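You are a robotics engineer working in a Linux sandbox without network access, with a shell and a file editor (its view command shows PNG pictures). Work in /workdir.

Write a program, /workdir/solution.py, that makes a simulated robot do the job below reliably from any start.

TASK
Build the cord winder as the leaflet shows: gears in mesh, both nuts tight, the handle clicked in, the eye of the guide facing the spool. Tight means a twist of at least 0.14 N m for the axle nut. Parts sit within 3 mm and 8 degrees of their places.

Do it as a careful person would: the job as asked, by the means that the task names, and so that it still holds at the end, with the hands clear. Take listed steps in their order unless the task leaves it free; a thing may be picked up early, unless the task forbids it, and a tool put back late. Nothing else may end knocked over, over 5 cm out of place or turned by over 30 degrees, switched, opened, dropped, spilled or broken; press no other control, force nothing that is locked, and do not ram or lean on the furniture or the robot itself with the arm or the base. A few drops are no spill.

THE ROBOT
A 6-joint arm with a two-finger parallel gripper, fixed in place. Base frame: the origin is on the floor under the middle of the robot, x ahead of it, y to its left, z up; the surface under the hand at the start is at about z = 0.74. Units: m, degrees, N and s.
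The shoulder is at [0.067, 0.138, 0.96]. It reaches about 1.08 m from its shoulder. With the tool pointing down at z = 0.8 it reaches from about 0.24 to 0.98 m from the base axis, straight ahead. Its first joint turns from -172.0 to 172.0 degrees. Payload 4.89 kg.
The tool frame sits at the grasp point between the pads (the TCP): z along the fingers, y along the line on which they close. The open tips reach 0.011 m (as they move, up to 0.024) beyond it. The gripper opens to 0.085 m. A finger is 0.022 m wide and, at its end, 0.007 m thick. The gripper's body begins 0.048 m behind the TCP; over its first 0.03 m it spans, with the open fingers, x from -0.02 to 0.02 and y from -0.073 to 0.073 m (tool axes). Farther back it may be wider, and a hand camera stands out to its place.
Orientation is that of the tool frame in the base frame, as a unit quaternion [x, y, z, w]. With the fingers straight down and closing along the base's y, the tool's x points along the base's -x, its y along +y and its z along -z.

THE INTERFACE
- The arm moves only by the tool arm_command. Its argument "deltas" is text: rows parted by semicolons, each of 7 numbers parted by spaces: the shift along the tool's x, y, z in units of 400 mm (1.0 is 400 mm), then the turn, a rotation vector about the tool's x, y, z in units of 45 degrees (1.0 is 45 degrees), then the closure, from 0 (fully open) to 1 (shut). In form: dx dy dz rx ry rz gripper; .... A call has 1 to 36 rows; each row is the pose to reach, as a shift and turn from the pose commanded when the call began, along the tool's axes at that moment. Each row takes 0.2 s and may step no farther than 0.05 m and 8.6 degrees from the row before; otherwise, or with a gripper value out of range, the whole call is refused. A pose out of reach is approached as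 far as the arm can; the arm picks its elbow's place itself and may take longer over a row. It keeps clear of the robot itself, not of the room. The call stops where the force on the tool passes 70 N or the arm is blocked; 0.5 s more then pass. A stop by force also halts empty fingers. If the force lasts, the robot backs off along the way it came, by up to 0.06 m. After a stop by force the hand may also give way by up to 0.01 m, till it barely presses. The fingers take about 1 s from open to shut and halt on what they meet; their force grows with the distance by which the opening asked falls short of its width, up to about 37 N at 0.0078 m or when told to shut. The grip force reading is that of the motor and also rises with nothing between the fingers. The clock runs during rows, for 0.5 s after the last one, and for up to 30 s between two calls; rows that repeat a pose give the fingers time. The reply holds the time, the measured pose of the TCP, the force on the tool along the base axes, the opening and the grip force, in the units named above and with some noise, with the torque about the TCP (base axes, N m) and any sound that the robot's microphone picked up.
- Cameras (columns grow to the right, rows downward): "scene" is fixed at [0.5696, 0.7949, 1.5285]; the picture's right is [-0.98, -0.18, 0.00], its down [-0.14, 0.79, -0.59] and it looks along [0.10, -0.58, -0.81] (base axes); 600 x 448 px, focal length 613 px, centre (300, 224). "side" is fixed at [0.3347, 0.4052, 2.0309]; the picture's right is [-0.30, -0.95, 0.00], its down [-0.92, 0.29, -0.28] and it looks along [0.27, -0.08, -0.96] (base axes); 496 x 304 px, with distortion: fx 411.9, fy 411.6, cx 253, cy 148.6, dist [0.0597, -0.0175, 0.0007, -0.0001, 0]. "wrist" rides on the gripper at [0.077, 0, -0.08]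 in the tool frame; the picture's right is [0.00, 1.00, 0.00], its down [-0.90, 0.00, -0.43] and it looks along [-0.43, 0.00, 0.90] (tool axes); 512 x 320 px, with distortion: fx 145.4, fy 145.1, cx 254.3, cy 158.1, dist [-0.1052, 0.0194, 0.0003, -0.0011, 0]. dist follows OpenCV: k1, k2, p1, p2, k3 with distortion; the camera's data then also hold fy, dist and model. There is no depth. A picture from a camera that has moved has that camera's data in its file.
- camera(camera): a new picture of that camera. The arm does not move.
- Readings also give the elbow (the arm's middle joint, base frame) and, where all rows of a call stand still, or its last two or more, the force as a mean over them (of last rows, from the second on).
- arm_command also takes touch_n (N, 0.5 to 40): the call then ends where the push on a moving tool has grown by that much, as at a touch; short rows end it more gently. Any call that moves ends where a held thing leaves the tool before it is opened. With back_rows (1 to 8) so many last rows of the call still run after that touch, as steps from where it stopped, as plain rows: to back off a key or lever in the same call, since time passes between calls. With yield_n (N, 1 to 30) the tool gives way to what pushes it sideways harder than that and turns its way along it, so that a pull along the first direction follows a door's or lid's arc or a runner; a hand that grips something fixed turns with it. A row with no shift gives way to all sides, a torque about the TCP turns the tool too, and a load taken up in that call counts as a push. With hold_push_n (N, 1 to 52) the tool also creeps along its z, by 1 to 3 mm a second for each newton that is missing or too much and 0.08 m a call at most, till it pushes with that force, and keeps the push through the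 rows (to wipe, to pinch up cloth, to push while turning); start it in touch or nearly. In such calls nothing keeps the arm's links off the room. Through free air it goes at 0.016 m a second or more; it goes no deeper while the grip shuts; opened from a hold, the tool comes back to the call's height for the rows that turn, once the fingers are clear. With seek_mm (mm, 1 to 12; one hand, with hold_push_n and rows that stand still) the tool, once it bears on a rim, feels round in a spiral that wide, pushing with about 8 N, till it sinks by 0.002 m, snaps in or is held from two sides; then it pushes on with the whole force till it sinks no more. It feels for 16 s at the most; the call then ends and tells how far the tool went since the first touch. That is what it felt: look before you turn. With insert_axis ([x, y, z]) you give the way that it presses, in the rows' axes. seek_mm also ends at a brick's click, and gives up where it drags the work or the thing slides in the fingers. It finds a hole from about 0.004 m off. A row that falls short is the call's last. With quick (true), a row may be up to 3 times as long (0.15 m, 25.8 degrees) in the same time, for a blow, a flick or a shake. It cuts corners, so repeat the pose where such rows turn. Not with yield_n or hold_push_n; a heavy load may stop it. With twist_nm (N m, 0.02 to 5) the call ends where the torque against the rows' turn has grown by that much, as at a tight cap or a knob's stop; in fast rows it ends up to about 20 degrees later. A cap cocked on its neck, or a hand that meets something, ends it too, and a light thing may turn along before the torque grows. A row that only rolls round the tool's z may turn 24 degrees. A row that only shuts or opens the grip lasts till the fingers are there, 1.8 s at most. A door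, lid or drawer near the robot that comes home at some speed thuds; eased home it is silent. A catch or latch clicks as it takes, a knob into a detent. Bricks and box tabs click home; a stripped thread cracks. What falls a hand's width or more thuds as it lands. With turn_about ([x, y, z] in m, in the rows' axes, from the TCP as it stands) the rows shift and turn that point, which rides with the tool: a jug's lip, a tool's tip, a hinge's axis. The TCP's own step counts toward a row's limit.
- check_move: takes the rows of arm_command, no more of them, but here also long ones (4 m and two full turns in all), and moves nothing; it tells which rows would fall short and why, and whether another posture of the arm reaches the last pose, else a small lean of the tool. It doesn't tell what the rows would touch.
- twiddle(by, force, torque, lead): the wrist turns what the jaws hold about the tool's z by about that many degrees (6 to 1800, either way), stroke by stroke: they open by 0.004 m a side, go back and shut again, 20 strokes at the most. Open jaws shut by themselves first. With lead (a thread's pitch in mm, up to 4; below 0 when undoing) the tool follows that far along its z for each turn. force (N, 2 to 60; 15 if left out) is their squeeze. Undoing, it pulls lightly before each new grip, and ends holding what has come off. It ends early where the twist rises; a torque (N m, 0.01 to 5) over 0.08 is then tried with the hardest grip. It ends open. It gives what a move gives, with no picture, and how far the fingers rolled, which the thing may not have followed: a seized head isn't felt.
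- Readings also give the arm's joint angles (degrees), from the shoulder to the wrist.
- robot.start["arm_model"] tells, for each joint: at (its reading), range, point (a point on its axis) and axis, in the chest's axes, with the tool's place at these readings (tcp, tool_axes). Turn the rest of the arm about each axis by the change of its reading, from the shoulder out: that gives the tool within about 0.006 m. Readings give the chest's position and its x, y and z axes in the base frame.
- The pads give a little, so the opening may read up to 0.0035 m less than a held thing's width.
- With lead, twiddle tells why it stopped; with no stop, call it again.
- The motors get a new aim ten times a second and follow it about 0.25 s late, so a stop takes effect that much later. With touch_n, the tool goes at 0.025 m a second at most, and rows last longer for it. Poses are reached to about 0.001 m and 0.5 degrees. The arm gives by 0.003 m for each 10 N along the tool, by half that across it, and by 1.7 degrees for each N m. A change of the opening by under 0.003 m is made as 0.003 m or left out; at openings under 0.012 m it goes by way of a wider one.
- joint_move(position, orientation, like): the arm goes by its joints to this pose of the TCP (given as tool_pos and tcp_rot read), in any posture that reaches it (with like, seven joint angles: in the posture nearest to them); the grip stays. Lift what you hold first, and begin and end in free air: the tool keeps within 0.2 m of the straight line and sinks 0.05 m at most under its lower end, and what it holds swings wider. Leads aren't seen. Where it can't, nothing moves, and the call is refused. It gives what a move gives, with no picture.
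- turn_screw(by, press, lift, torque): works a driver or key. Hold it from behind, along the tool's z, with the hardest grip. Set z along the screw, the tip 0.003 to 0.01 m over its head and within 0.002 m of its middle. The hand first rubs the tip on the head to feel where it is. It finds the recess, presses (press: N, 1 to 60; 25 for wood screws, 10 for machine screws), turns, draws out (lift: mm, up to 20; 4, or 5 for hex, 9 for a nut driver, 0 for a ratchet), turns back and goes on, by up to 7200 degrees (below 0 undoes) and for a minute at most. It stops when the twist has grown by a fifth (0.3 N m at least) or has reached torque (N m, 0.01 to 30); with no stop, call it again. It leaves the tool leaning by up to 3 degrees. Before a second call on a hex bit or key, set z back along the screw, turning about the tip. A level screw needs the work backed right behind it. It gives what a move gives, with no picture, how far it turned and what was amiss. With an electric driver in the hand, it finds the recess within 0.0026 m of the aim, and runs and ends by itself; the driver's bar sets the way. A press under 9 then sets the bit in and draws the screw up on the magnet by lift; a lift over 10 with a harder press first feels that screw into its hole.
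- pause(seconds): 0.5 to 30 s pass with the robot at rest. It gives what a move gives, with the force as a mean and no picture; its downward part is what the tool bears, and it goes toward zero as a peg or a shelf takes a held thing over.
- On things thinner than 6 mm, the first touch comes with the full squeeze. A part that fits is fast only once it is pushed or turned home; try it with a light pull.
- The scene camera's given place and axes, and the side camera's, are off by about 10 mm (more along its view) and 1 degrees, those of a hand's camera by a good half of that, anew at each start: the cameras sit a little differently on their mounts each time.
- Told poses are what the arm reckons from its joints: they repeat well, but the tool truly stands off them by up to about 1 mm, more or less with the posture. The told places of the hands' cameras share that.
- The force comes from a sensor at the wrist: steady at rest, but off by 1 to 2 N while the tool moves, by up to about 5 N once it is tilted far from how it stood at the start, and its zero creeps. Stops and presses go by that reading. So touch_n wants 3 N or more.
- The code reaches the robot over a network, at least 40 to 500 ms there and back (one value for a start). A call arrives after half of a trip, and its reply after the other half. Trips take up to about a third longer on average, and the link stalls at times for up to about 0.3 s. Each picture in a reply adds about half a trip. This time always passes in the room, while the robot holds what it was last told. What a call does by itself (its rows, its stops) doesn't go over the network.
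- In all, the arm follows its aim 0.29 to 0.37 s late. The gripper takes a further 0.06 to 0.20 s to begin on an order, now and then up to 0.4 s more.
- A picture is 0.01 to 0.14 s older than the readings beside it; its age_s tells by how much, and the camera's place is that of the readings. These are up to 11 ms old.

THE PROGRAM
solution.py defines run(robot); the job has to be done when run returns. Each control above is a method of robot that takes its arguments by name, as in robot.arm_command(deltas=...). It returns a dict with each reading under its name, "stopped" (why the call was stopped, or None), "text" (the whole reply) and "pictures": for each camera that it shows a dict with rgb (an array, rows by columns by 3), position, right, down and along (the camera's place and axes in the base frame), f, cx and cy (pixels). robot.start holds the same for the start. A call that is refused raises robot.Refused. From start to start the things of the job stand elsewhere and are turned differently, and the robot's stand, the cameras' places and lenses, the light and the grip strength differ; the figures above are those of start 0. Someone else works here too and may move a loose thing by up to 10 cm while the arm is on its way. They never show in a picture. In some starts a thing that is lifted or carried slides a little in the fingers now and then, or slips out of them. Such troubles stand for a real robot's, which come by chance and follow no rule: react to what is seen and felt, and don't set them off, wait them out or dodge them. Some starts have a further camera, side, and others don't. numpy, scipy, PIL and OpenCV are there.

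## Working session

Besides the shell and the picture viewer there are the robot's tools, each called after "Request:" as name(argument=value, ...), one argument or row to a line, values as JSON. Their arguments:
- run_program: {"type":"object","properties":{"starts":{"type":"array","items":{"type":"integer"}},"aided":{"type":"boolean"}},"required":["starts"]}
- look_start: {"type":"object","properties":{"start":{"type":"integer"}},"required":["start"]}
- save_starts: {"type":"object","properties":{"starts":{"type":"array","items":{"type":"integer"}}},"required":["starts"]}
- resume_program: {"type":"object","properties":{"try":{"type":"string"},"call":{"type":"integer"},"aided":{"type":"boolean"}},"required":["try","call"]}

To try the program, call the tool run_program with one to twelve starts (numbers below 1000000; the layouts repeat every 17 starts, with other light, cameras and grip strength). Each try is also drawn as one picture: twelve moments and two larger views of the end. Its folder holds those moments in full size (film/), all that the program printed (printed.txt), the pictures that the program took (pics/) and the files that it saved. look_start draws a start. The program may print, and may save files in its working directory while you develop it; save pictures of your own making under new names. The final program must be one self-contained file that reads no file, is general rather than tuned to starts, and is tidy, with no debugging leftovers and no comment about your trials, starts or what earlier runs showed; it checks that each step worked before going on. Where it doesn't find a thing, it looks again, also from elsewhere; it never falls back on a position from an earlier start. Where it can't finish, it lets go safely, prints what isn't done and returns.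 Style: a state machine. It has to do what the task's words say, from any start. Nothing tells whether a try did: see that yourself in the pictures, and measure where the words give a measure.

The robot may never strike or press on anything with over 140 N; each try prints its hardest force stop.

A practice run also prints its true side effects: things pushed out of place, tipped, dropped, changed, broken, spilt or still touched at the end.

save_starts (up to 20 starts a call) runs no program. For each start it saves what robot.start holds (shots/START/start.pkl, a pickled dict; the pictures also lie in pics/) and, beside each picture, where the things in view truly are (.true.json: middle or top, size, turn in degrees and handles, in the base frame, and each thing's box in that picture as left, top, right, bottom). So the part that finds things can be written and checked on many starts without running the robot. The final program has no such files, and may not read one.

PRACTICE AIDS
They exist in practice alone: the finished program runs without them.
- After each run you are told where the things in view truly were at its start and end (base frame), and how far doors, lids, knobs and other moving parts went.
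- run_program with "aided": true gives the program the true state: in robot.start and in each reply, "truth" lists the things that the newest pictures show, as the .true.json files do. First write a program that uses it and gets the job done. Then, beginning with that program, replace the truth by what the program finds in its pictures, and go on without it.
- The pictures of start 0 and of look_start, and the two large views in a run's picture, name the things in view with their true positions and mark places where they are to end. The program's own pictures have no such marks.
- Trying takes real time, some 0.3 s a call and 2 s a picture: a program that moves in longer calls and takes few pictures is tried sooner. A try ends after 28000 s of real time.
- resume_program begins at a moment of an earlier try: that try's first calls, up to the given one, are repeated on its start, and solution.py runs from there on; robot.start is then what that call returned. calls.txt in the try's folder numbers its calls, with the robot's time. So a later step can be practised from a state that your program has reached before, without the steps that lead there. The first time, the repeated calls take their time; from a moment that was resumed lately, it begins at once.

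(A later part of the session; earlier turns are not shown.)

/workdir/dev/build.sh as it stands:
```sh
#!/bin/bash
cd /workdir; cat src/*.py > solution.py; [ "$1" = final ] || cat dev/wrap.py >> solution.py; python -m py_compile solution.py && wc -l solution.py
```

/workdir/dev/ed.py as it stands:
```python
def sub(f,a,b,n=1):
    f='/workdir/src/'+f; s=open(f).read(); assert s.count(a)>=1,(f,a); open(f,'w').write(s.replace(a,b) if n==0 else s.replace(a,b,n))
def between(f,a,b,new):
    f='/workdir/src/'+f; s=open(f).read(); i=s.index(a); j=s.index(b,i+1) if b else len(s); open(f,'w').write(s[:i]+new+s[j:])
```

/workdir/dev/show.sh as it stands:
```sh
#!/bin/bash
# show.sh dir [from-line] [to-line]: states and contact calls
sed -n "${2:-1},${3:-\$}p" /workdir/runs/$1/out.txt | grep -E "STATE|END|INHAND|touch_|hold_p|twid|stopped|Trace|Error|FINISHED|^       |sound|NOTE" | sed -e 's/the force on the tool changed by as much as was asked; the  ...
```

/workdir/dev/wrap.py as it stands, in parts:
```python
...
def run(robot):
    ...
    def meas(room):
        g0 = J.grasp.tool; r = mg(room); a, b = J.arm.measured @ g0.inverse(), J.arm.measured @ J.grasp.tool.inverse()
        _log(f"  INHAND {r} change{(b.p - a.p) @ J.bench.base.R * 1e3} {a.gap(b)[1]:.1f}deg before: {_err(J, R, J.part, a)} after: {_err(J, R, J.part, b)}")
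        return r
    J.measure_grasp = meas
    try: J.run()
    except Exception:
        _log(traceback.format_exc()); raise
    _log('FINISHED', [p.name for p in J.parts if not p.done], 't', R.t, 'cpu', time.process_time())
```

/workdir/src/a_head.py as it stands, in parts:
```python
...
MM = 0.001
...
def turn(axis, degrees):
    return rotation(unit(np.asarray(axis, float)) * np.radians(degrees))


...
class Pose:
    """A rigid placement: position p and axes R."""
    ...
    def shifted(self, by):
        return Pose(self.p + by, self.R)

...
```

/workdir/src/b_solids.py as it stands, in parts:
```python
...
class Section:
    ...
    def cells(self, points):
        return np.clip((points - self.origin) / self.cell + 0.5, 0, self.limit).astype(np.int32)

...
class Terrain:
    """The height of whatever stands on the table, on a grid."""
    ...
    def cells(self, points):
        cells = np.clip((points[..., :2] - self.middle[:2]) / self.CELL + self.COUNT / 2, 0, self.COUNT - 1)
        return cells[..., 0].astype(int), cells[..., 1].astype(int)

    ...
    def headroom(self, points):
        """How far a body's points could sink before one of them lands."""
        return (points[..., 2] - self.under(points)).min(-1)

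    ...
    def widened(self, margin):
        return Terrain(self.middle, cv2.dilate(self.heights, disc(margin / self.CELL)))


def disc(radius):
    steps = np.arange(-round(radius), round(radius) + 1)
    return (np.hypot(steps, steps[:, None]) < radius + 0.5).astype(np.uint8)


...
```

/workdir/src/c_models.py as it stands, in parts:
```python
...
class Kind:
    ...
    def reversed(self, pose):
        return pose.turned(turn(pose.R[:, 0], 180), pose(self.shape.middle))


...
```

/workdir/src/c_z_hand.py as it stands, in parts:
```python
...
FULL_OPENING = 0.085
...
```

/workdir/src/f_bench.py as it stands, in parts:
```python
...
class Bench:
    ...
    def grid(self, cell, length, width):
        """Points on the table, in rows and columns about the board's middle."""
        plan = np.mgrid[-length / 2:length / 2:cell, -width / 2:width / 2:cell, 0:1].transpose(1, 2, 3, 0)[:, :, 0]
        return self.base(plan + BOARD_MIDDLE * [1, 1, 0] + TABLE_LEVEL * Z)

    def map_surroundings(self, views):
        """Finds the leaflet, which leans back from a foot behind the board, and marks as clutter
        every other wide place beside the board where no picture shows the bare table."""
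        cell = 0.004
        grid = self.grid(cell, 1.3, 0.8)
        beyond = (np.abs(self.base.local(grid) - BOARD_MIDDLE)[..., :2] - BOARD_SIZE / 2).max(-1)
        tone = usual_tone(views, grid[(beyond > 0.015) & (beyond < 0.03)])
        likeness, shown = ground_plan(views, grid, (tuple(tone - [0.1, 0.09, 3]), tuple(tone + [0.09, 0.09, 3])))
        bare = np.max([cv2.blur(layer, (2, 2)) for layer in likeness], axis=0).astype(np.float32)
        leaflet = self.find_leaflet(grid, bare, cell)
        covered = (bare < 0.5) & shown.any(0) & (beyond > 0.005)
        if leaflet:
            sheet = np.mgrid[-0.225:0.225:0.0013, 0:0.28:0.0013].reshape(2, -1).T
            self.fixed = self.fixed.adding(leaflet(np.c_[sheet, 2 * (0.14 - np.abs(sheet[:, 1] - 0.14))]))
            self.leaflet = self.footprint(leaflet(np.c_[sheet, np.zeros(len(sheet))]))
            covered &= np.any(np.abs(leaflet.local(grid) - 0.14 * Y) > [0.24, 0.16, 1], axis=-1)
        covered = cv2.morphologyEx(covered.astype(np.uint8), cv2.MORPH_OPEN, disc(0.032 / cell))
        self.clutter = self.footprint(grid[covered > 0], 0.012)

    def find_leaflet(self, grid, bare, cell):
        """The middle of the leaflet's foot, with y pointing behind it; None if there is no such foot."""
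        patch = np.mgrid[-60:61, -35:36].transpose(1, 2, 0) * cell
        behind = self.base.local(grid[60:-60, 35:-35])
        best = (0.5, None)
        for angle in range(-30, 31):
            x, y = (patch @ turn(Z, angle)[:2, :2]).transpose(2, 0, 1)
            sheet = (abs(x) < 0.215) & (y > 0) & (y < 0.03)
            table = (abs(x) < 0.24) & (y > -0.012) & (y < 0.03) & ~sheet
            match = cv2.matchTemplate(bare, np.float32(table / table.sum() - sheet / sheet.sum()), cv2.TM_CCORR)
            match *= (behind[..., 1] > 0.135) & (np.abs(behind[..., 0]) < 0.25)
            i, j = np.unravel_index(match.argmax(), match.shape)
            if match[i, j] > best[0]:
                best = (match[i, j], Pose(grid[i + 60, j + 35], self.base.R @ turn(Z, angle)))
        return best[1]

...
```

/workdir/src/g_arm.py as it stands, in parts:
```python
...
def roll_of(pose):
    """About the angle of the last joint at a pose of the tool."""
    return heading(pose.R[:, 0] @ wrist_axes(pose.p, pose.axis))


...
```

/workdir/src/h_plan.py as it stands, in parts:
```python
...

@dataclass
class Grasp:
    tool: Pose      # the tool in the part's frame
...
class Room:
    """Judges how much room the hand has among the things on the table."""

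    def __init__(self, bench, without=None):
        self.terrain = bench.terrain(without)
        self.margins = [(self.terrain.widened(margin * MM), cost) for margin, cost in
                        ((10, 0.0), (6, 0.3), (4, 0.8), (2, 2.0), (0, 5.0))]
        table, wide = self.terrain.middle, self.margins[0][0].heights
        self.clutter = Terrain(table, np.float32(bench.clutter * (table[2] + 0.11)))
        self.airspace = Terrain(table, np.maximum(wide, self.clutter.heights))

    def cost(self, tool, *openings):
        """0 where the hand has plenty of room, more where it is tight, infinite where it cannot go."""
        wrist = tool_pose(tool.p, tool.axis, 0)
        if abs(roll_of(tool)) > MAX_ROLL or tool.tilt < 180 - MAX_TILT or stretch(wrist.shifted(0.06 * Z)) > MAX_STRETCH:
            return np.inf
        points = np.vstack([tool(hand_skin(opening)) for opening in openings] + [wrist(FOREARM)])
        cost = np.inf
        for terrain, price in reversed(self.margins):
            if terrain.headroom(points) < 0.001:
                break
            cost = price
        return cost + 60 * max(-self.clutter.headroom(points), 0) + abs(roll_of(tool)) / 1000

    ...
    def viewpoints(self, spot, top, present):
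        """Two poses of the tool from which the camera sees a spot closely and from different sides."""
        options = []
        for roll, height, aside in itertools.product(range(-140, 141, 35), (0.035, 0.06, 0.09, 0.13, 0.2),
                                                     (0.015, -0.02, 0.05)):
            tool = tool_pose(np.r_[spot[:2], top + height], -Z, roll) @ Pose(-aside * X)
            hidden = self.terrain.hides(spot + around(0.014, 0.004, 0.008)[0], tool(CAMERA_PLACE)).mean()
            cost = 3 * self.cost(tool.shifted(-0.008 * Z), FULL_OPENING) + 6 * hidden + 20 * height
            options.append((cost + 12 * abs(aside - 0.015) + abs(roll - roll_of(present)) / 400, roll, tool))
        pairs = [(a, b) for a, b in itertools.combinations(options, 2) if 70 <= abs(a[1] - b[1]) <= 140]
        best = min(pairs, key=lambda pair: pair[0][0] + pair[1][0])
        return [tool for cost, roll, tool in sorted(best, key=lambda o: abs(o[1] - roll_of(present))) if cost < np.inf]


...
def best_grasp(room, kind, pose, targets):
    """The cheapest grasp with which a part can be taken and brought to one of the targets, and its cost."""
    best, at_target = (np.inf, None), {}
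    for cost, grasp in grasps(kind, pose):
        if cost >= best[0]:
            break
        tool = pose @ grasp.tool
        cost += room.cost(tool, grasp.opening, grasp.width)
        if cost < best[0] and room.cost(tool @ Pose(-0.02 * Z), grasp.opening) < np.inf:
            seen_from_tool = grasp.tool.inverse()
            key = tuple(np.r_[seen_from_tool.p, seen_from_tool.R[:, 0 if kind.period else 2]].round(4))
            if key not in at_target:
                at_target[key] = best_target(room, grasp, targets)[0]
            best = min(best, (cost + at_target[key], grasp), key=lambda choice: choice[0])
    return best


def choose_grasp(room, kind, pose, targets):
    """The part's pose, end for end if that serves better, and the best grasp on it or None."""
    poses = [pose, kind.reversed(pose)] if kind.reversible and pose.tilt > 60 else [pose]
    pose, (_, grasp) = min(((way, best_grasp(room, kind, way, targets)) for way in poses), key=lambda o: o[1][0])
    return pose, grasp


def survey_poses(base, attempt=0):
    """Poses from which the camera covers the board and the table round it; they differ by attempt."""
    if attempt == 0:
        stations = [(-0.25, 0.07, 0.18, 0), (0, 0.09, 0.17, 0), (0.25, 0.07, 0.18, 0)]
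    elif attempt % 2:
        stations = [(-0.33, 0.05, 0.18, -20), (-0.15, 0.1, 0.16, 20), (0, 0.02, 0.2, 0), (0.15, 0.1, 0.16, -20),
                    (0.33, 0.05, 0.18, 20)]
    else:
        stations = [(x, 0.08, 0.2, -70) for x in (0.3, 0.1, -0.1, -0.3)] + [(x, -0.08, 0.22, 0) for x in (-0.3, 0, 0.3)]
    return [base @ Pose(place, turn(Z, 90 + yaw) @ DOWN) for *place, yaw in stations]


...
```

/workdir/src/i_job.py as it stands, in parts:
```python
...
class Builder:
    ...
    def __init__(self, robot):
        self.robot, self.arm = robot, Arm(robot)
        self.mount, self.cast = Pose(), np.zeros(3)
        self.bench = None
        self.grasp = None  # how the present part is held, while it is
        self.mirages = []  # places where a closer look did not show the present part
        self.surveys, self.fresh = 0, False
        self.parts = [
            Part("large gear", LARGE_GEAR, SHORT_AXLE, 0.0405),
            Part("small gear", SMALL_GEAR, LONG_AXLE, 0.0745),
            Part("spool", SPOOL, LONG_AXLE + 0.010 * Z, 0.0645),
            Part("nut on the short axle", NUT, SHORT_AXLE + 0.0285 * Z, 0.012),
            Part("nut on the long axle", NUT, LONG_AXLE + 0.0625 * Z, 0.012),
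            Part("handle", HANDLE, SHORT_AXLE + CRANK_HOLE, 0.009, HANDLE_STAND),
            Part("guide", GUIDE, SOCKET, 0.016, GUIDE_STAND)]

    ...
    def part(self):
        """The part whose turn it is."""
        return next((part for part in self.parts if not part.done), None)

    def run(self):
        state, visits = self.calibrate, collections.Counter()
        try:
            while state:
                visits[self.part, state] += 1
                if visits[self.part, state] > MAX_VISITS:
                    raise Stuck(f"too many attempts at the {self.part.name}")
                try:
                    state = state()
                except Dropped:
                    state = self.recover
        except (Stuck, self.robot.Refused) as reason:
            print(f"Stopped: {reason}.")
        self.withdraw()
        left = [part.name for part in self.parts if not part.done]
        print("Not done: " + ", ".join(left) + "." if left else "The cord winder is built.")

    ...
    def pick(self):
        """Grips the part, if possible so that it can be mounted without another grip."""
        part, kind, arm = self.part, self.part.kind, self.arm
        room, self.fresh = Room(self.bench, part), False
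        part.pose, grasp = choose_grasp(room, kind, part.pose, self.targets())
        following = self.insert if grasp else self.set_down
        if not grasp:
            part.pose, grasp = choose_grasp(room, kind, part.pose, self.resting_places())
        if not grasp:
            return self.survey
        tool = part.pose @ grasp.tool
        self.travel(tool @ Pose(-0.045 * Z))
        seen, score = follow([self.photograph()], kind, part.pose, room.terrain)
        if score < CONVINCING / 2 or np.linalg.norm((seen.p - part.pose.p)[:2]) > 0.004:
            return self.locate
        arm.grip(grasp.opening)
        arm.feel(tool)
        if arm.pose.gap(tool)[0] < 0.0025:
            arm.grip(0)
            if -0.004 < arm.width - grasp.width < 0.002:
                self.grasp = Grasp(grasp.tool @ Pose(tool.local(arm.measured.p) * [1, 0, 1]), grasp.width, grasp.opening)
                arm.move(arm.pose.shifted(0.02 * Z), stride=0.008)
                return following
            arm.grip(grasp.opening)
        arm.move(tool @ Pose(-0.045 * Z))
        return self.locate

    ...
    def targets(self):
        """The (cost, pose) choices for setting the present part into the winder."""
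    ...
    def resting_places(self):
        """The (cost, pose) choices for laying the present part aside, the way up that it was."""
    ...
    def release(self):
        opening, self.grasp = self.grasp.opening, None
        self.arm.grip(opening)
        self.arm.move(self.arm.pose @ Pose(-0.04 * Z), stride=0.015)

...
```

View /tmp/a.png

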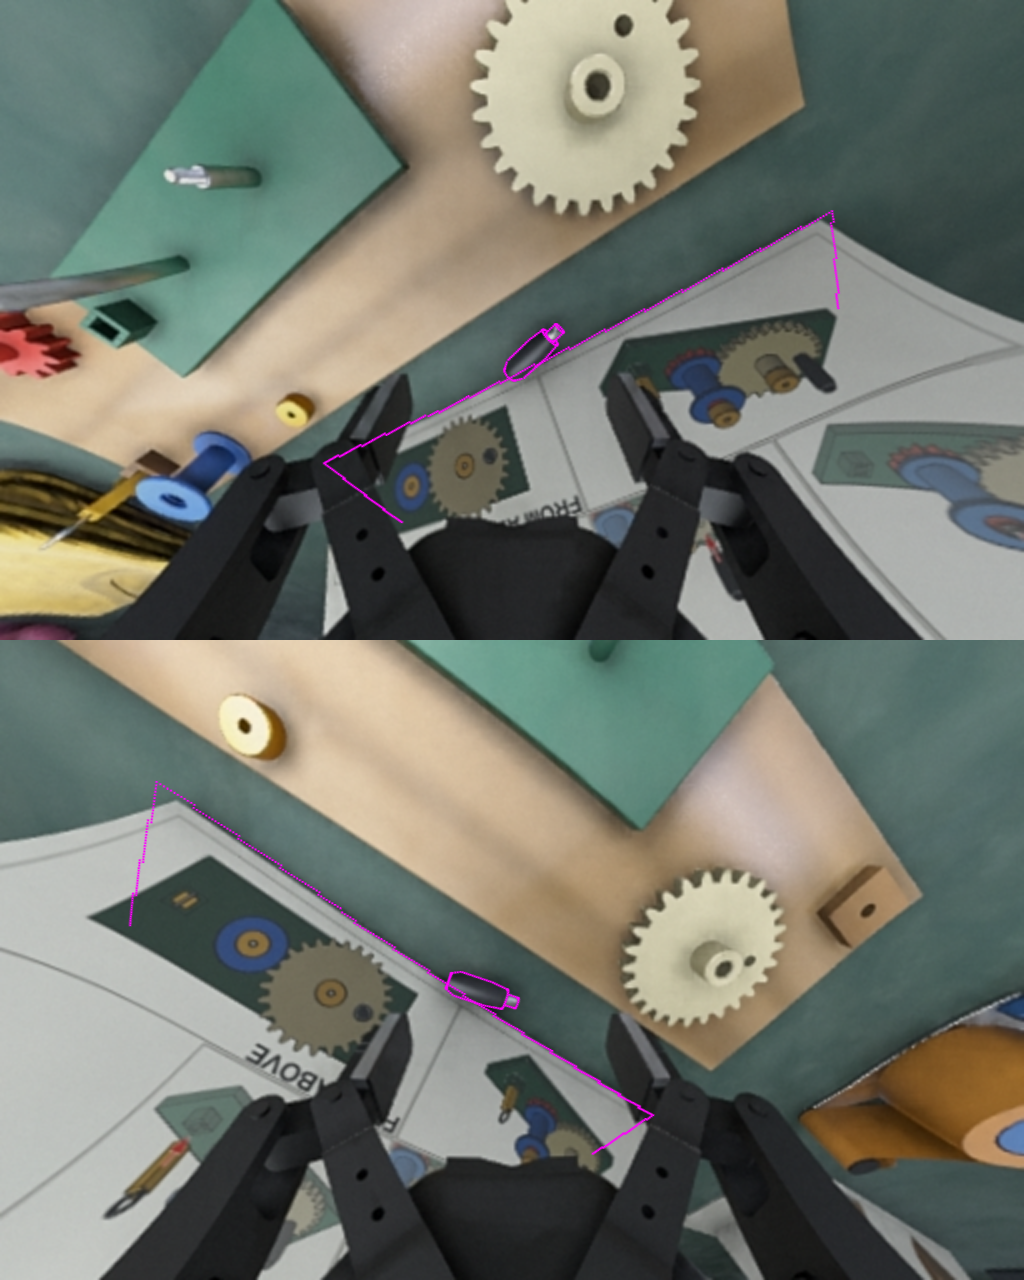

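```bash
cd /workdir/dev; export OMP_NUM_THREADS=1 OPENBLAS_NUM_THREADS=1; python - <<'EOF'
from ed import *
sub('b_solids.py','''        return Terrain(self.middle, cv2.dilate(self.heights, disc(margin / self.CELL)))
''','''        spread = cv2.dilate if margin > 0 else cv2.erode
        return Terrain(self.middle, spread(self.heights, disc(abs(margin) / self.CELL)))
''')
sub('h_plan.py','''        self.margins = [(self.terrain.widened(margin * MM), cost) for margin, cost in
                        ((10, 0.0), (6, 0.3), (4, 0.8), (2, 2.0), (0, 5.0))]
''','''        self.margins = [(self.terrain.widened(beside * MM), below * MM, cost) for beside, below, cost in self.TIERS]
''')
sub('h_plan.py','''    """Judges how much room the hand has among the things on the table."""

''','''    """Judges how much room the hand has among the things on the table."""

    # Millimetres to spare beside and below the hand's generous outline, and the cost of having no more.
    TIERS = (10, 1, 0), (6, 1, 0.3), (4, 1, 0.8), (2, 1, 2), (0, 0.5, 5), (-2, 0, 12), (-4, -0.5, 20)

''')
sub('h_plan.py','''        for terrain, price in reversed(self.margins):
            if terrain.headroom(points) < 0.001:
                break
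            cost = price
''','''        cells = self.terrain.cells(points)
        for terrain, below, price in reversed(self.margins):
            if (points[:, 2] - terrain.heights[cells]).min() < below:
                break
            cost = price
''')
sub('h_plan.py','room.cost(tool @ Pose(-0.02 * Z), grasp.opening) < np.inf','room.cost(tool @ STANDOFF, grasp.opening) < TIGHT')
sub('h_plan.py','''@dataclass
class Grasp''','''STANDOFF = Pose(-0.045 * Z)  # from where the tool closes in on a part
TIGHT = 10                   # the cost from which the hand may brush against something


@dataclass
class Grasp''')
sub('h_plan.py','''            cost = 3 * self.cost(tool.shifted(-0.008 * Z), FULL_OPENING) + 6''','''            cost = 3 * self.cost(tool.shifted(-0.008 * Z), FULL_OPENING) + 6''')
sub('h_plan.py','''roll_of(present))) if cost < np.inf]''','''roll_of(present))) if cost < 3 * TIGHT]''')
between('h_plan.py','def choose_grasp','def survey_poses','''def choose_grasp(room, kind, pose, targets):
    """The cost of the best grasp, that grasp or None, and the part's pose, end for end if that serves better."""
    poses = [pose, kind.reversed(pose)] if kind.reversible and pose.tilt > 60 else [pose]
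    return min((best_grasp(room, kind, way, targets) + (way,) for way in poses), key=lambda choice: choice[0])


''')
sub('i_job.py','''        part.pose, grasp = choose_grasp(room, kind, part.pose, self.targets())
        following = self.insert if grasp else self.set_down
        if not grasp:
            part.pose, grasp = choose_grasp(room, kind, part.pose, self.resting_places())
''','''        plan, following = choose_grasp(room, kind, part.pose, self.targets()), self.insert
        if plan[0] > TIGHT:
            detour = choose_grasp(room, kind, part.pose, self.resting_places())
            if detour[0] + 5 + TIGHT * self.visits[part, self.set_down] < plan[0]:
                plan, following = detour, self.set_down
        _, grasp, part.pose = plan
''')
sub('i_job.py','tool @ Pose(-0.045 * Z)','tool @ STANDOFF',0)
sub('i_job.py','self.arm.pose @ Pose(-0.04 * Z)','self.arm.pose @ STANDOFF')
sub('i_job.py','''        state, visits = self.calibrate, collections.Counter()
''','''        state = self.calibrate
''')
sub('i_job.py','''                visits[self.part, state] += 1
                if visits[''','''                self.visits[self.part, state] += 1
                if self.visits[''')
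sub('i_job.py','''        self.surveys, self.fresh = 0, False
''','''        self.visits = collections.Counter()
        self.surveys, self.fresh = 0, False
''')
sub('f_bench.py','sheet = np.mgrid[-0.225:0.225:0.0013, 0:0.28:0.0013]','sheet = np.mgrid[-0.225:0.225:0.0013, 0:0.28:0.0013]')
sub('f_bench.py','best = (match[i, j], Pose(grid[i + 60, j + 35], self.base.R @ turn(Z, angle)))','best = (match[i, j], Pose(grid[i + 60, j + 35], self.base.R @ turn(Z, angle)) @ Pose(cell / 2 * Y))')
EOF
python t_plan.py 38; ./build.sh
```

```text
38 stock 14s | la 1.5 | sm 1.4 3s | sp 1.1 | nu 5.5 t0u>40d | nu 2.7 | ha REST 19.4 t15d>15d 3s | gu 0.5
1571 solution.py
```

```bash
cd /workdir; sed -i "s/'cpu', time.process_time())/'cpu', round(time.process_time()), 'MB', __import__('resource').getrusage(0).ru_maxrss \/\/ 1024)/" dev/wrap.py; dev/build.sh
```

```text
1571 solution.py
```

Request:
run_program(
  starts=[3,52,55,56,58,60,61,65],
  aided=true,
)

```text
start 3: the program ran to its end; ended at 710 s after 243 calls; force stops 0; side effects: none; picture: runs/011_start3/film.png
truly, at the start (base frame, m): large gear middle [0.778, 0.555, 0.763], turned 10.0 degrees; small gear middle [0.654, 0.13, 0.78], turned -153.0 degrees; cord spool middle [0.794, 0.257, 0.773], turned -164.0 degrees; cord guide middle [0.777, 0.03, 0.781], turned 0.0 degrees; axle nut middle [0.82, 0.366, 0.755], turned 59.0 degrees; axle nut middle [0.704, 0.013, 0.755], turned -56.0 degrees; crank handle middle [0.611, 0.583, 0.749], turned 165.0 degrees; folded yellow t-shirt middle [0.793, -0.167, 0.771], turned -89.0 degrees; folded yellow t-shirt middle [0.804, -0.174, 0.75], turned -91.0 degrees
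truly, at the end (base frame, m): large gear middle [0.697, 0.348, 0.779], turned -91.0 degrees; small gear middle [0.697, 0.271, 0.796], turned -143.0 degrees; cord spool middle [0.697, 0.271, 0.799], turned -158.0 degrees; cord guide middle [0.697, 0.208, 0.797], turned 90.0 degrees; axle nut middle [0.697, 0.271, 0.834], turned 63.0 degrees; axle nut middle [0.697, 0.348, 0.8], turned -23.0 degrees; crank handle middle [0.698, 0.381, 0.791], turned -103.0 degrees; winder base middle [0.697, 0.3, 0.794], turned -90.0 degrees; winder board middle [0.737, 0.3, 0.751], turned -90.0 degrees; winder leaflet middle [1.002, 0.318, 0.873], turned -96.0 degrees; folded yellow t-shirt middle [0.793, -0.167, 0.771], turned -89.0 degrees; folded yellow t-shirt middle [0.804, -0.174, 0.75], turned -91.0 degrees
truly, parts that move: brown carton back wall turns from 90 (shut) to 0 (open) degrees: 178 at the start, 178 to 178 on the way, 178 at the end; brown carton back top flap turns from 90 (shut) to 0 (open) degrees: 0 at the start, 0 to 0 on the way, 0 at the end; brown carton right wall turns from 90 (shut) to 0 (open) degrees: 2 at the start, 2 to 2 on the way, 2 at the end; brown carton right bottom flap turns from 90 (shut) to 0 (open) degrees: -0 at the start, -0 to -0 on the way, -0 at the end
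The large gear is in place.
The small gear is in place.
The spool is in place.
The nut on the short axle is in place.
The nut on the long axle is in place.
The handle is in place.
The guide is in place.
The cord winder is built.

start 52: the program ran to its end; ended at 1079 s after 450 calls; force stops 0; side effects: none; picture: runs/011_start52/film.png
truly, at the start (base frame, m): large gear middle [0.783, 0.507, 0.763], turned -75.0 degrees; small gear middle [0.813, 0.252, 0.78], turned -106.0 degrees; cord spool middle [0.737, 0.11, 0.773], turned 60.0 degrees; cord guide middle [0.777, 0.03, 0.781], turned 0.0 degrees; axle nut middle [0.635, 0.523, 0.752], turned -163.0 degrees; axle nut middle [0.65, -0.02, 0.751], turned -86.0 degrees; crank handle middle [0.596, 0.592, 0.749], turned -12.0 degrees; winder base middle [0.697, 0.3, 0.794], turned -90.0 degrees; winder board middle [0.737, 0.3, 0.751], turned -90.0 degrees; winder leaflet middle [0.985, 0.193, 0.873], turned -90.0 degrees
truly, at the end (base frame, m): large gear middle [0.7, 0.339, 0.779], turned -93.0 degrees; small gear middle [0.695, 0.261, 0.796], turned -93.0 degrees; cord spool middle [0.695, 0.261, 0.799], turned 64.0 degrees; cord guide middle [0.777, 0.031, 0.781], turned 0.0 degrees; axle nut middle [0.7, 0.338, 0.8], turned -152.0 degrees; axle nut middle [0.695, 0.262, 0.834], turned 17.0 degrees; crank handle middle [0.596, 0.592, 0.749], turned -12.0 degrees; winder leaflet middle [0.985, 0.193, 0.873], turned -90.0 degrees; folded yellow t-shirt middle [0.796, -0.162, 0.771], turned -88.0 degrees; folded yellow t-shirt middle [0.806, -0.17, 0.75], turned -91.0 degrees; winder base middle [0.697, 0.291, 0.794], turned -94.0 degrees; winder board middle [0.737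, 0.3, 0.751], turned -90.0 degrees
The large gear is in place.
The small gear is in place.
The spool is in place.
The nut on the short axle is in place.
The nut on the long axle slipped out of the fingers.
The nut on the long axle slipped out of the fingers.
The nut on the long axle slipped out of the fingers.
Stopped: too many attempts at the nut on the long axle.
Not done: nut on the long axle, handle, guide.

start 55: the program ran to its end; ended at 787 s after 298 calls; force stops 0; side effects: none; picture: runs/011_start55/film.png
truly, at the start (base frame, m): large gear middle [0.717, 0.405, 0.763], turned -60.0 degrees; small gear middle [0.604, -0.001, 0.78], turned -47.0 degrees; cord spool middle [0.756, 0.009, 0.773], turned -109.0 degrees; cord guide middle [0.727, -0.07, 0.781], turned 0.0 degrees; axle nut middle [0.762, 0.127, 0.755], turned -112.0 degrees; axle nut middle [0.728, -0.115, 0.753], turned 81.0 degrees; crank handle middle [0.825, 0.306, 0.748], turned -165.0 degrees; winder base middle [0.647, 0.2, 0.794], turned -90.0 degrees
truly, at the end (base frame, m): large gear middle [0.647, 0.248, 0.779], turned -90.0 degrees; small gear middle [0.647, 0.171, 0.796], turned -30.0 degrees; cord spool middle [0.647, 0.171, 0.799], turned -94.0 degrees; cord guide middle [0.647, 0.108, 0.797], turned 90.0 degrees; axle nut middle [0.647, 0.248, 0.8], turned -92.0 degrees; axle nut middle [0.647, 0.171, 0.834], turned 146.0 degrees; crank handle middle [0.647, 0.281, 0.791], turned 162.0 degrees; winder base middle [0.647, 0.2, 0.794], turned -90.0 degrees; winder board middle [0.687, 0.2, 0.751], turned -90.0 degrees; winder leaflet middle [0.934, 0.292, 0.873], turned -94.0 degrees; folded yellow t-shirt middle [0.743, -0.267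, 0.771], turned -89.0 degrees; folded yellow t-shirt middle [0.754, -0.274, 0.75], turned -91.0 degrees
truly, parts that move: brown carton right top flap turns from 90 (shut) to 0 (open) degrees: -0 at the start, -0 to -0 on the way, -0 at the end
The large gear is in place.
The small gear is in place.
The spool is in place.
The nut on the short axle is in place.
The nut on the long axle slipped out of the fingers.
The nut on the long axle is in place.
The handle is in place.
The guide is in place.
The cord winder is built.

start 56: the program ran to its end; ended at 922 s after 394 calls; force stops 0; side effects: none; picture: runs/011_start56/film.png
truly, at the start (base frame, m): large gear middle [0.817, 0.355, 0.763], turned -60.0 degrees; small gear middle [0.844, 0.003, 0.78], turned -90.0 degrees; cord spool middle [0.852, 0.096, 0.773], turned -53.0 degrees; cord guide middle [0.827, -0.12, 0.781], turned 0.0 degrees; axle nut middle [0.867, 0.181, 0.755], turned -79.0 degrees; axle nut middle [0.725, -0.149, 0.755], turned 46.0 degrees; crank handle middle [0.685, 0.526, 0.749], turned 98.0 degrees; winder base middle [0.747, 0.15, 0.794], turned -90.0 degrees; winder board middle [0.787, 0.15, 0.751], turned -90.0 degrees
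truly, at the end (base frame, m): large gear middle [0.746, 0.198, 0.779], turned -90.0 degrees; small gear middle [0.746, 0.121, 0.796], turned -87.0 degrees; cord spool middle [0.746, 0.121, 0.799], turned -53.0 degrees; cord guide middle [0.827, -0.12, 0.781], turned 0.0 degrees; axle nut middle [0.747, 0.121, 0.834], turned -79.0 degrees; axle nut middle [0.747, 0.198, 0.8], turned 76.0 degrees; crank handle middle [0.628, 0.152, 0.748], turned 52.0 degrees; winder base middle [0.747, 0.15, 0.794], turned -90.0 degrees; winder board middle [0.787, 0.15, 0.751], turned -90.0 degrees; winder leaflet middle [1.047, 0.224, 0.873], turned -98.0 degrees
truly, parts that move: brown carton right top flap turns from 90 (shut) to 0 (open) degrees: -0 at the start, -0 to -0 on the way, -0 at the end; brown carton right wall turns from 90 (shut) to 0 (open) degrees: 2 at the start, 2 to 2 on the way, 2 at the end; brown carton right bottom flap turns from 90 (shut) to 0 (open) degrees: -0 at the start, -0 to -0 on the way, -0 at the end; brown carton back top flap turns from 90 (shut) to 0 (open) degrees: 0 at the start, 0 to 0 on the way, 0 at the end; brown carton back wall turns from 90 (shut) to 0 (open) degrees: 178 at the start, 178 to 178 on the way, 178 at the end; brown carton back bottom flap turns from 90 (shut) to 0 (open) degrees: 0 at the start, 0 to 0 on the way, 0 at the end
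The large gear is in place.
The small gear is in place.
The spool is in place.
The nut on the short axle is in place.
The nut on the long axle is in place.
Stopped: too many attempts at the handle.
Not done: handle, guide.

start 58: the program ran to its end; ended at 736 s after 271 calls; force stops 0; side effects: none; picture: runs/011_start58/film.png
truly, at the start (base frame, m): large gear middle [0.801, 0.499, 0.763], turned -165.0 degrees; small gear middle [0.874, 0.208, 0.78], turned 94.0 degrees; cord spool middle [0.71, 0.007, 0.773], turned -44.0 degrees; cord guide middle [0.827, 0.03, 0.781], turned 0.0 degrees; axle nut middle [0.879, 0.286, 0.755], turned -40.0 degrees; axle nut middle [0.693, 0.131, 0.755], turned -171.0 degrees; crank handle middle [0.816, 0.299, 0.757], turned 127.0 degrees; winder base middle [0.747, 0.3, 0.794], turned -90.0 degrees; winder board middle [0.787, 0.3, 0.751], turned -90.0 degrees
truly, at the end (base frame, m): large gear middle [0.747, 0.348, 0.779], turned -91.0 degrees; small gear middle [0.747, 0.271, 0.796], turned 88.0 degrees; cord spool middle [0.746, 0.272, 0.799], turned -15.0 degrees; cord guide middle [0.747, 0.208, 0.797], turned 90.0 degrees; axle nut middle [0.747, 0.271, 0.834], turned -55.0 degrees; axle nut middle [0.747, 0.348, 0.8], turned -154.0 degrees; crank handle middle [0.747, 0.381, 0.791], turned 111.0 degrees; winder base middle [0.747, 0.3, 0.794], turned -90.0 degrees; winder board middle [0.787, 0.3, 0.751], turned -90.0 degrees; winder leaflet middle [1.046, 0.361, 0.873], turned -98.0 degrees; folded yellow t-shirt middle [0.843, -0.167, 0.771], turned -89.0 degrees; folded yellow t-shirt middle [0.854, -0.174, 0.75], turned -91.0 degrees
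The large gear is in place.
The small gear is in place.
The spool is in place.
The nut on the short axle is in place.
The nut on the long axle is in place.
The handle is in place.
The guide is in place.
The cord winder is built.

start 60: the program ran to its end; ended at 503 s after 254 calls; force stops 0; side effects: none; picture: runs/011_start60/film.png
truly, at the start (base frame, m): large gear middle [0.756, 0.532, 0.763], turned -69.0 degrees; small gear middle [0.639, -0.075, 0.777], turned -98.0 degrees; cord spool middle [0.826, 0.191, 0.773], turned 171.0 degrees; cord guide middle [0.777, -0.02, 0.781], turned 0.0 degrees; axle nut middle [0.742, 0.408, 0.755], turned -116.0 degrees; axle nut middle [0.83, 0.043, 0.755], turned 67.0 degrees; crank handle middle [0.616, 0.476, 0.748], turned -169.0 degrees; winder base middle [0.697, 0.25, 0.794], turned -90.0 degrees; winder board middle [0.737, 0.25, 0.751], turned -90.0 degrees
truly, at the end (base frame, m): large gear middle [0.697, 0.298, 0.779], turned -90.0 degrees; small gear middle [0.766, 0.133, 0.774], turned 101.0 degrees; cord spool middle [0.826, 0.191, 0.773], turned 171.0 degrees; cord guide middle [0.777, -0.02, 0.781], turned 0.0 degrees; axle nut middle [0.742, 0.408, 0.755], turned -116.0 degrees; axle nut middle [0.83, 0.043, 0.755], turned 67.0 degrees; crank handle middle [0.616, 0.476, 0.748], turned -169.0 degrees; folded yellow t-shirt middle [0.793, -0.217, 0.771], turned -89.0 degrees; folded yellow t-shirt middle [0.804, -0.224, 0.75], turned -91.0 degrees; winder base middle [0.697, 0.25, 0.794], turned -90.0 degrees; winder board middle [0.737, 0.25, 0.751], turned -90.0 degrees
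truly, parts that move: brown carton right top flap turns from 90 (shut) to 0 (open) degrees: -0 at the start, -0 to -0 on the way, -0 at the end; brown carton right wall turns from 90 (shut) to 0 (open) degrees: 2 at the start, 2 to 2 on the way, 2 at the end
The large gear is in place.
The small gear slipped out of the fingers.
Stopped: too many attempts at the small gear.
Not done: small gear, spool, nut on the short axle, nut on the long axle, handle, guide.

start 61: the program ran to its end; ended at 51 s after 20 calls; force stops 0; side effects: none; picture: runs/011_start61/film.png
truly, at the start (base frame, m): large gear middle [0.813, 0.545, 0.763], turned 11.0 degrees; small gear middle [0.701, 0.07, 0.78], turned 139.0 degrees; cord spool middle [0.751, -0.051, 0.773], turned -124.0 degrees; cord guide middle [0.827, -0.02, 0.781], turned 0.0 degrees; axle nut middle [0.893, 0.314, 0.751], turned -4.0 degrees; axle nut middle [0.829, 0.169, 0.755], turned -9.0 degrees; crank handle middle [0.868, 0.268, 0.757], turned 155.0 degrees; winder base middle [0.747, 0.25, 0.794], turned -90.0 degrees
truly, at the end (base frame, m): large gear middle [0.813, 0.545, 0.763], turned 11.0 degrees; small gear middle [0.701, 0.07, 0.78], turned 139.0 degrees; cord spool middle [0.751, -0.051, 0.773], turned -124.0 degrees; cord guide middle [0.827, -0.02, 0.781], turned 0.0 degrees; axle nut middle [0.893, 0.314, 0.751], turned -4.0 degrees; axle nut middle [0.829, 0.169, 0.755], turned -9.0 degrees; crank handle middle [0.868, 0.268, 0.757], turned 155.0 degrees; winder base middle [0.747, 0.25, 0.794], turned -90.0 degrees; winder board middle [0.787, 0.25, 0.751], turned -90.0 degrees; winder leaflet middle [1.036, 0.361, 0.873], turned -92.0 degrees
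Stopped: there is no room to look at the large gear.
Not done: large gear, small gear, spool, nut on the short axle, nut on the long axle, handle, guide.

start 65: the program ran to its end; ended at 819 s after 276 calls; force stops 0; side effects: none; picture: runs/011_start65/film.png
truly, at the start (base frame, m): large gear middle [0.843, 0.395, 0.763], turned 99.0 degrees; small gear middle [0.68, 0.006, 0.778], turned -111.0 degrees; cord spool middle [0.792, 0.025, 0.773], turned -23.0 degrees; cord guide middle [0.827, -0.07, 0.781], turned 0.0 degrees; axle nut middle [0.857, 0.288, 0.755], turned 74.0 degrees; axle nut middle [0.759, -0.114, 0.753], turned -60.0 degrees; crank handle middle [0.727, 0.475, 0.774], turned -90.0 degrees
truly, at the end (base frame, m): large gear middle [0.748, 0.248, 0.779], turned -91.0 degrees; small gear middle [0.747, 0.171, 0.796], turned -120.0 degrees; cord spool middle [0.746, 0.171, 0.799], turned -8.0 degrees; cord guide middle [0.747, 0.108, 0.797], turned 90.0 degrees; axle nut middle [0.747, 0.248, 0.8], turned 69.0 degrees; axle nut middle [0.747, 0.171, 0.834], turned 26.0 degrees; crank handle middle [0.748, 0.281, 0.791], turned -29.0 degrees; winder base middle [0.747, 0.2, 0.794], turned -90.0 degrees; winder board middle [0.787, 0.2, 0.751], turned -90.0 degrees; winder leaflet middle [1.048, 0.17, 0.873], turned -86.0 degrees; folded yellow t-shirt middle [0.843, -0.267, 0.771], turned -89.0 degrees; folded yellow t-shirt middle [0.854, -0.274, 0.75], turned -91.0 degrees
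truly, parts that move: brown carton right top flap turns from 90 (shut) to 0 (open) degrees: -0 at the start, -0 to -0 on the way, -0 at the end; brown carton right wall turns from 90 (shut) to 0 (open) degrees: 2 at the start, 2 to 2 on the way, 2 at the end
The large gear is in place.
The small gear is in place.
The spool is in place.
The nut on the short axle is in place.
The nut on the long axle is in place.
The handle is in place.
The guide is in place.
The cord winder is built.
```

```bash
cd /workdir; tail -qn1 runs/011_*/out.txt; W=250 dev/show.sh 011_start52 | grep -v "^   [a-z]" | sed -n '/advance \[nut on the short/,$p' | head -52
```

```text
FINISHED [] t 709.8 cpu 36 MB 186
FINISHED ['nut on the long axle', 'handle', 'guide'] t 1078.9 cpu 126 MB 193
FINISHED [] t 786.6 cpu 52 MB 192
FINISHED ['handle', 'guide'] t 922.0 cpu 100 MB 192
FINISHED [] t 736.2 cpu 41 MB 190
FINISHED ['small gear', 'spool', 'nut on the short axle', 'nut on the long axle', 'handle', 'guide'] t 503.0 cpu 144 MB 188
FINISHED ['large gear', 'small gear', 'spool', 'nut on the short axle', 'nut on the long axle', 'handle', 'guide'] t 51.0 cpu 21 MB 193
FINISHED [] t 818.6 cpu 40 MB 191
STATE advance [nut on the short axle] call 112 t201 pic 34 => cpu0.0 at[-223.2 -59. -17.9] tilt31 err[0.1 0.4 1.4] ttilt32
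STATE locate [nut on the short axle] call 112 t201 pic 34 => cpu0.5 at[-224. -59.3 -18.7] tilt26 err[-0.7 0.5 0.9] ttilt32
STATE pick [nut on the short axle] call 117 t208 pic 36
   #122 t219 arm_ deltas=12 touch_=5 p[-222.6 -70.6 4.7] tilt26 roll29 F[-0.4 -0.4 0.2] w38.5  => cpu1.1 at[-224. -59.3 -18.7] tilt26 err[ -0.7 0.5 -18.1] ttilt32
STATE insert [nut on the short axle] call 124 t222 pic 37
   INHAND True change[-0. 0.1 -0.1] 0.0deg before: at[-48.2 -0.6 52.7] tilt0 err[-0. 0.7 0.9] ttilt6 after: at[-48.2 -0.5 52.6] tilt0 err[-0. 0.8 0.8] ttilt6
   #130 t230 arm_ deltas=5 touch_=5 p[-48.5 0. 60.6] tilt0 roll-1 F[0.2 0.6 0.6] w25.2 stopped in row 5: TOUCH => cpu0.1 at[-48.6 -0. 34.4] tilt0 err[-0.4 0.3 0.6] ttilt0
STATE verify [nut on the short axle] call 132 t232 pic 38 => cpu0.2 at[-49. 0.4 34.2] tilt0 err[-0.8 0.7 0.4] ttilt0
STATE tighten [nut on the short axle] call 137 t238 pic 40
   #141 t245 arm_ deltas=7 touch_=5 p[-48.1 0. 58.5] tilt0 roll0 F[0.2 0.2 0.5] w35.9 
   #142 t310 twid by=1000 lead=1.0 torque=0.25 p[-48.5 -0.4 56.6] tilt1 roll100 F[ 0.2 0.8 -0.4] w38.5 fingers rolled: 1000.0 / strokes: 7
   #143 t374 twid by=1000 lead=1.0 torque=0.25 p[-48.4 -0.3 53.8] tilt0 roll151 F[ 0.6 0.5 -0.3] w38.5 fingers rolled: 950.0 / strokes: 6
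   #144 t409 twid by=1000 lead=1.0 torque=0.25 p[-48.5 -0.1 54. ] tilt1 roll4 F[ 0.1 0.6 -0.5] w38.5 fingers rolled: 203.0 / strokes: 4 / stopped: the twist at the wrist rose to the torque asked for => cpu0.3 at[-49. 0.4 34.2] tilt0 err[-0.8 0.7 6.4]
STATE verify [nut on the short axle] call 146 t411 pic 40 => cpu0.3 at[-48. 0. 28.5] tilt0 err[0.2 0.3 0.7] ttilt0
STATE advance [nut on the long axle] call 151 t417 pic 42 => cpu0.0 at[317.1 -47.2 -20.5] tilt22 err[-0.4 -0.3 0.2] ttilt25
STATE locate [nut on the long axle] call 151 t417 pic 42 => cpu0.7 at[317.3 -46.8 -20.1] tilt24 err[-0.1 0.1 0.5] ttilt25
STATE pick [nut on the long axle] call 156 t424 pic 44
   #161 t435 arm_ deltas=12 touch_=5 p[324.6 -45.8 3.5] tilt1 roll75 F[0.6 0.5 0.1] w38.5  => cpu1.3 at[317.3 -46.8 -20.1] tilt24 err[ -0.1 -0.9 -18.5] ttilt25
STATE insert [nut on the long axle] call 163 t438 pic 45
   INHAND True change[ 0. -0. 0.4] 0.0deg before: at[28.6 -0.3 86.2] tilt0 err[-0.2 -0. 0.3] ttilt1 after: at[28.6 -0.3 86.5] tilt0 err[-0.2 -0.1 0.7] ttilt1
   #168 t446 arm_ deltas=5 touch_=5 p[29.2 -3.1 93. ] tilt25 roll-3 F[ 0.4 -0.5 0.5] w25.5 stopped in row 5: TOUCH => cpu0.2 at[28.4 -0.2 68.7] tilt0 err[-0.4 0. 0.9] ttilt0
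STATE verify [nut on the long axle] call 170 t449 pic 46 => cpu0.3 at[28.5 -0.3 68. ] tilt0 err[-0.3 -0.1 0.2] ttilt0
STATE tighten [nut on the long axle] call 175 t455 pic 48
   #179 t463 arm_ deltas=7 touch_=5 p[28.9 -0.2 92.9] tilt0 roll0 F[0.3 0.8 0.7] w35.6 
   #180 t527 twid by=1000 lead=1.0 torque=0.25 p[28.2 -0.4 91.9] tilt1 roll100 F[ 0.8 0.6 -0.1] w38.5 fingers rolled: 1000.0 / strokes: 7 => cpu0.2 at[28.5 -0.3 68. ] tilt0 err[-0.3 -0.1 3.2] ttilt0
STATE verify [nut on the long axle] call 182 t530 pic 48 => cpu0.2 at[29. 0.1 65.4] tilt0 err[0.2 0.4 0.6] ttilt0
STATE tighten [nut on the long axle] call 186 t534 pic 50
   #190 t541 arm_ deltas=7 touch_=5 p[28.6 0.1 90.3] tilt0 roll0 F[0.7 0.9 0.6] w36.4 
   #191 t605 twid by=1000 lead=1.0 torque=0.25 p[28.7 -0.5 88.9] tilt1 roll100 F[0.8 0.3 0.3] w38.7 fingers rolled: 1000.0 / strokes: 7
   #192 t630 twid by=1000 lead=1.0 torque=0.25 p[28.5 -0.5 88.8] tilt1 roll40 F[ 0.9 0.1 -0.3] w39.5 fingers rolled: 150.0 / strokes: 3 / stopped: the twist at the wrist rose to the torque asked for => cpu0.2 at[29. 0.1 65.4] tilt0 err[0.2 0.4 3.6] t
STATE verify [nut on the long axle] call 194 t633 pic 50 => cpu0.2 at[32. 1.7 67.6] tilt20 err[1.5 0.8 5.4] ttilt0
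STATE pick [nut on the long axle] call 199 t638 pic 52 => cpu0.2 at[32. 1.7 67.6] tilt20 err[1.5 0.8 5.4] ttilt0
STATE locate [nut on the long axle] call 202 t642 pic 53 => cpu0.3 at[31.9 2.4 69.4] tilt22 err[1.4 1.2 7.1] ttilt0
STATE pick [nut on the long axle] call 207 t648 pic 55 => cpu0.2 at[31.9 2.4 69.4] tilt22 err[1.4 1.2 7.1] ttilt0
STATE locate [nut on the long axle] call 210 t653 pic 56 => cpu0.3 at[32.7 3.5 71.5] tilt34 err[1.6 1.3 8.7] ttilt0
STATE pick [nut on the long axle] call 215 t659 pic 58
   #220 t668 arm_ deltas=12 touch_=5 p[23.9 -5.4 89.7] tilt33 roll61 F[0.6 0.2 0.3] w37.7  => cpu0.2 at[32.7 3.5 71.5] tilt34 err[-3.4 0.3 4.7] ttilt2
STATE insert [nut on the long axle] call 222 t671 pic 59
   #223 t672 arm_ deltas=9 p[ 24.5 -5.3 109.9] tilt33 roll60 F[0.7 0.3 0.8] w0.0 stopped in row 1: the held thing left the tool; the commanded pose is now the measured one => cpu0.0 at[32.7 3.5 71.5] tilt34 err[-5.4 1.3 8.7] ttilt0
STATE recover [nut on the long axle] call 223 t672 pic 59 => cpu0.0 None
STATE verify [nut on the long axle] call 225 t675 pic 59 => cpu0.2 at[28.3 -0.3 75.6] tilt12 err[-6.5 -0.7 13.7] ttilt0
STATE pick [nut on the long axle] call 230 t681 pic 61
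   #235 t690 arm_ deltas=12 touch_=5 p[31.3 -2.2 93.9] tilt12 roll-53 F[-0.4 0.2 0.4] w38.5 
   #237 t694 arm_ deltas=3 p[ 31.4 -1.4 113.9] tilt12 roll-53 F[ 0. -0.3 0. ] w0.0 stopped in row 3: the held thing left the tool; the commanded pose is now the measured one => cpu0.2 at[28.3 -0.3 75.6] tilt12 err[-10.5 4.3 13.7] ttilt0
STATE recover [nut on the long axle] call 237 t694 pic 62 => cpu0.0 None
STATE verify [nut on the long axle] call 239 t697 pic 62 => cpu0.3 None
STATE survey [nut on the long axle] call 244 t703 pic 64 => cpu10.2 None
STATE survey [nut on the long axle] call 260 t725 pic 71 => cpu8.2 None
STATE survey [nut on the long axle] call 275 t754 pic 76 => cpu6.8 at[-56.1 -9.3 52.5] tilt77 err[-19.8 -12.7 20. ] ttilt0
STATE locate [nut on the long axle] call 291 t785 pic 83 => cpu0.6 None
STATE survey [nut on the long axle] call 296 t800 pic 85 => cpu4.0 at[400.7 -13. 6.2] tilt90 err[361.9 -1.9 -61.6] ttilt0
STATE locate [nut on the long axle] call 311 t819 pic 90 => cpu0.7 None
```

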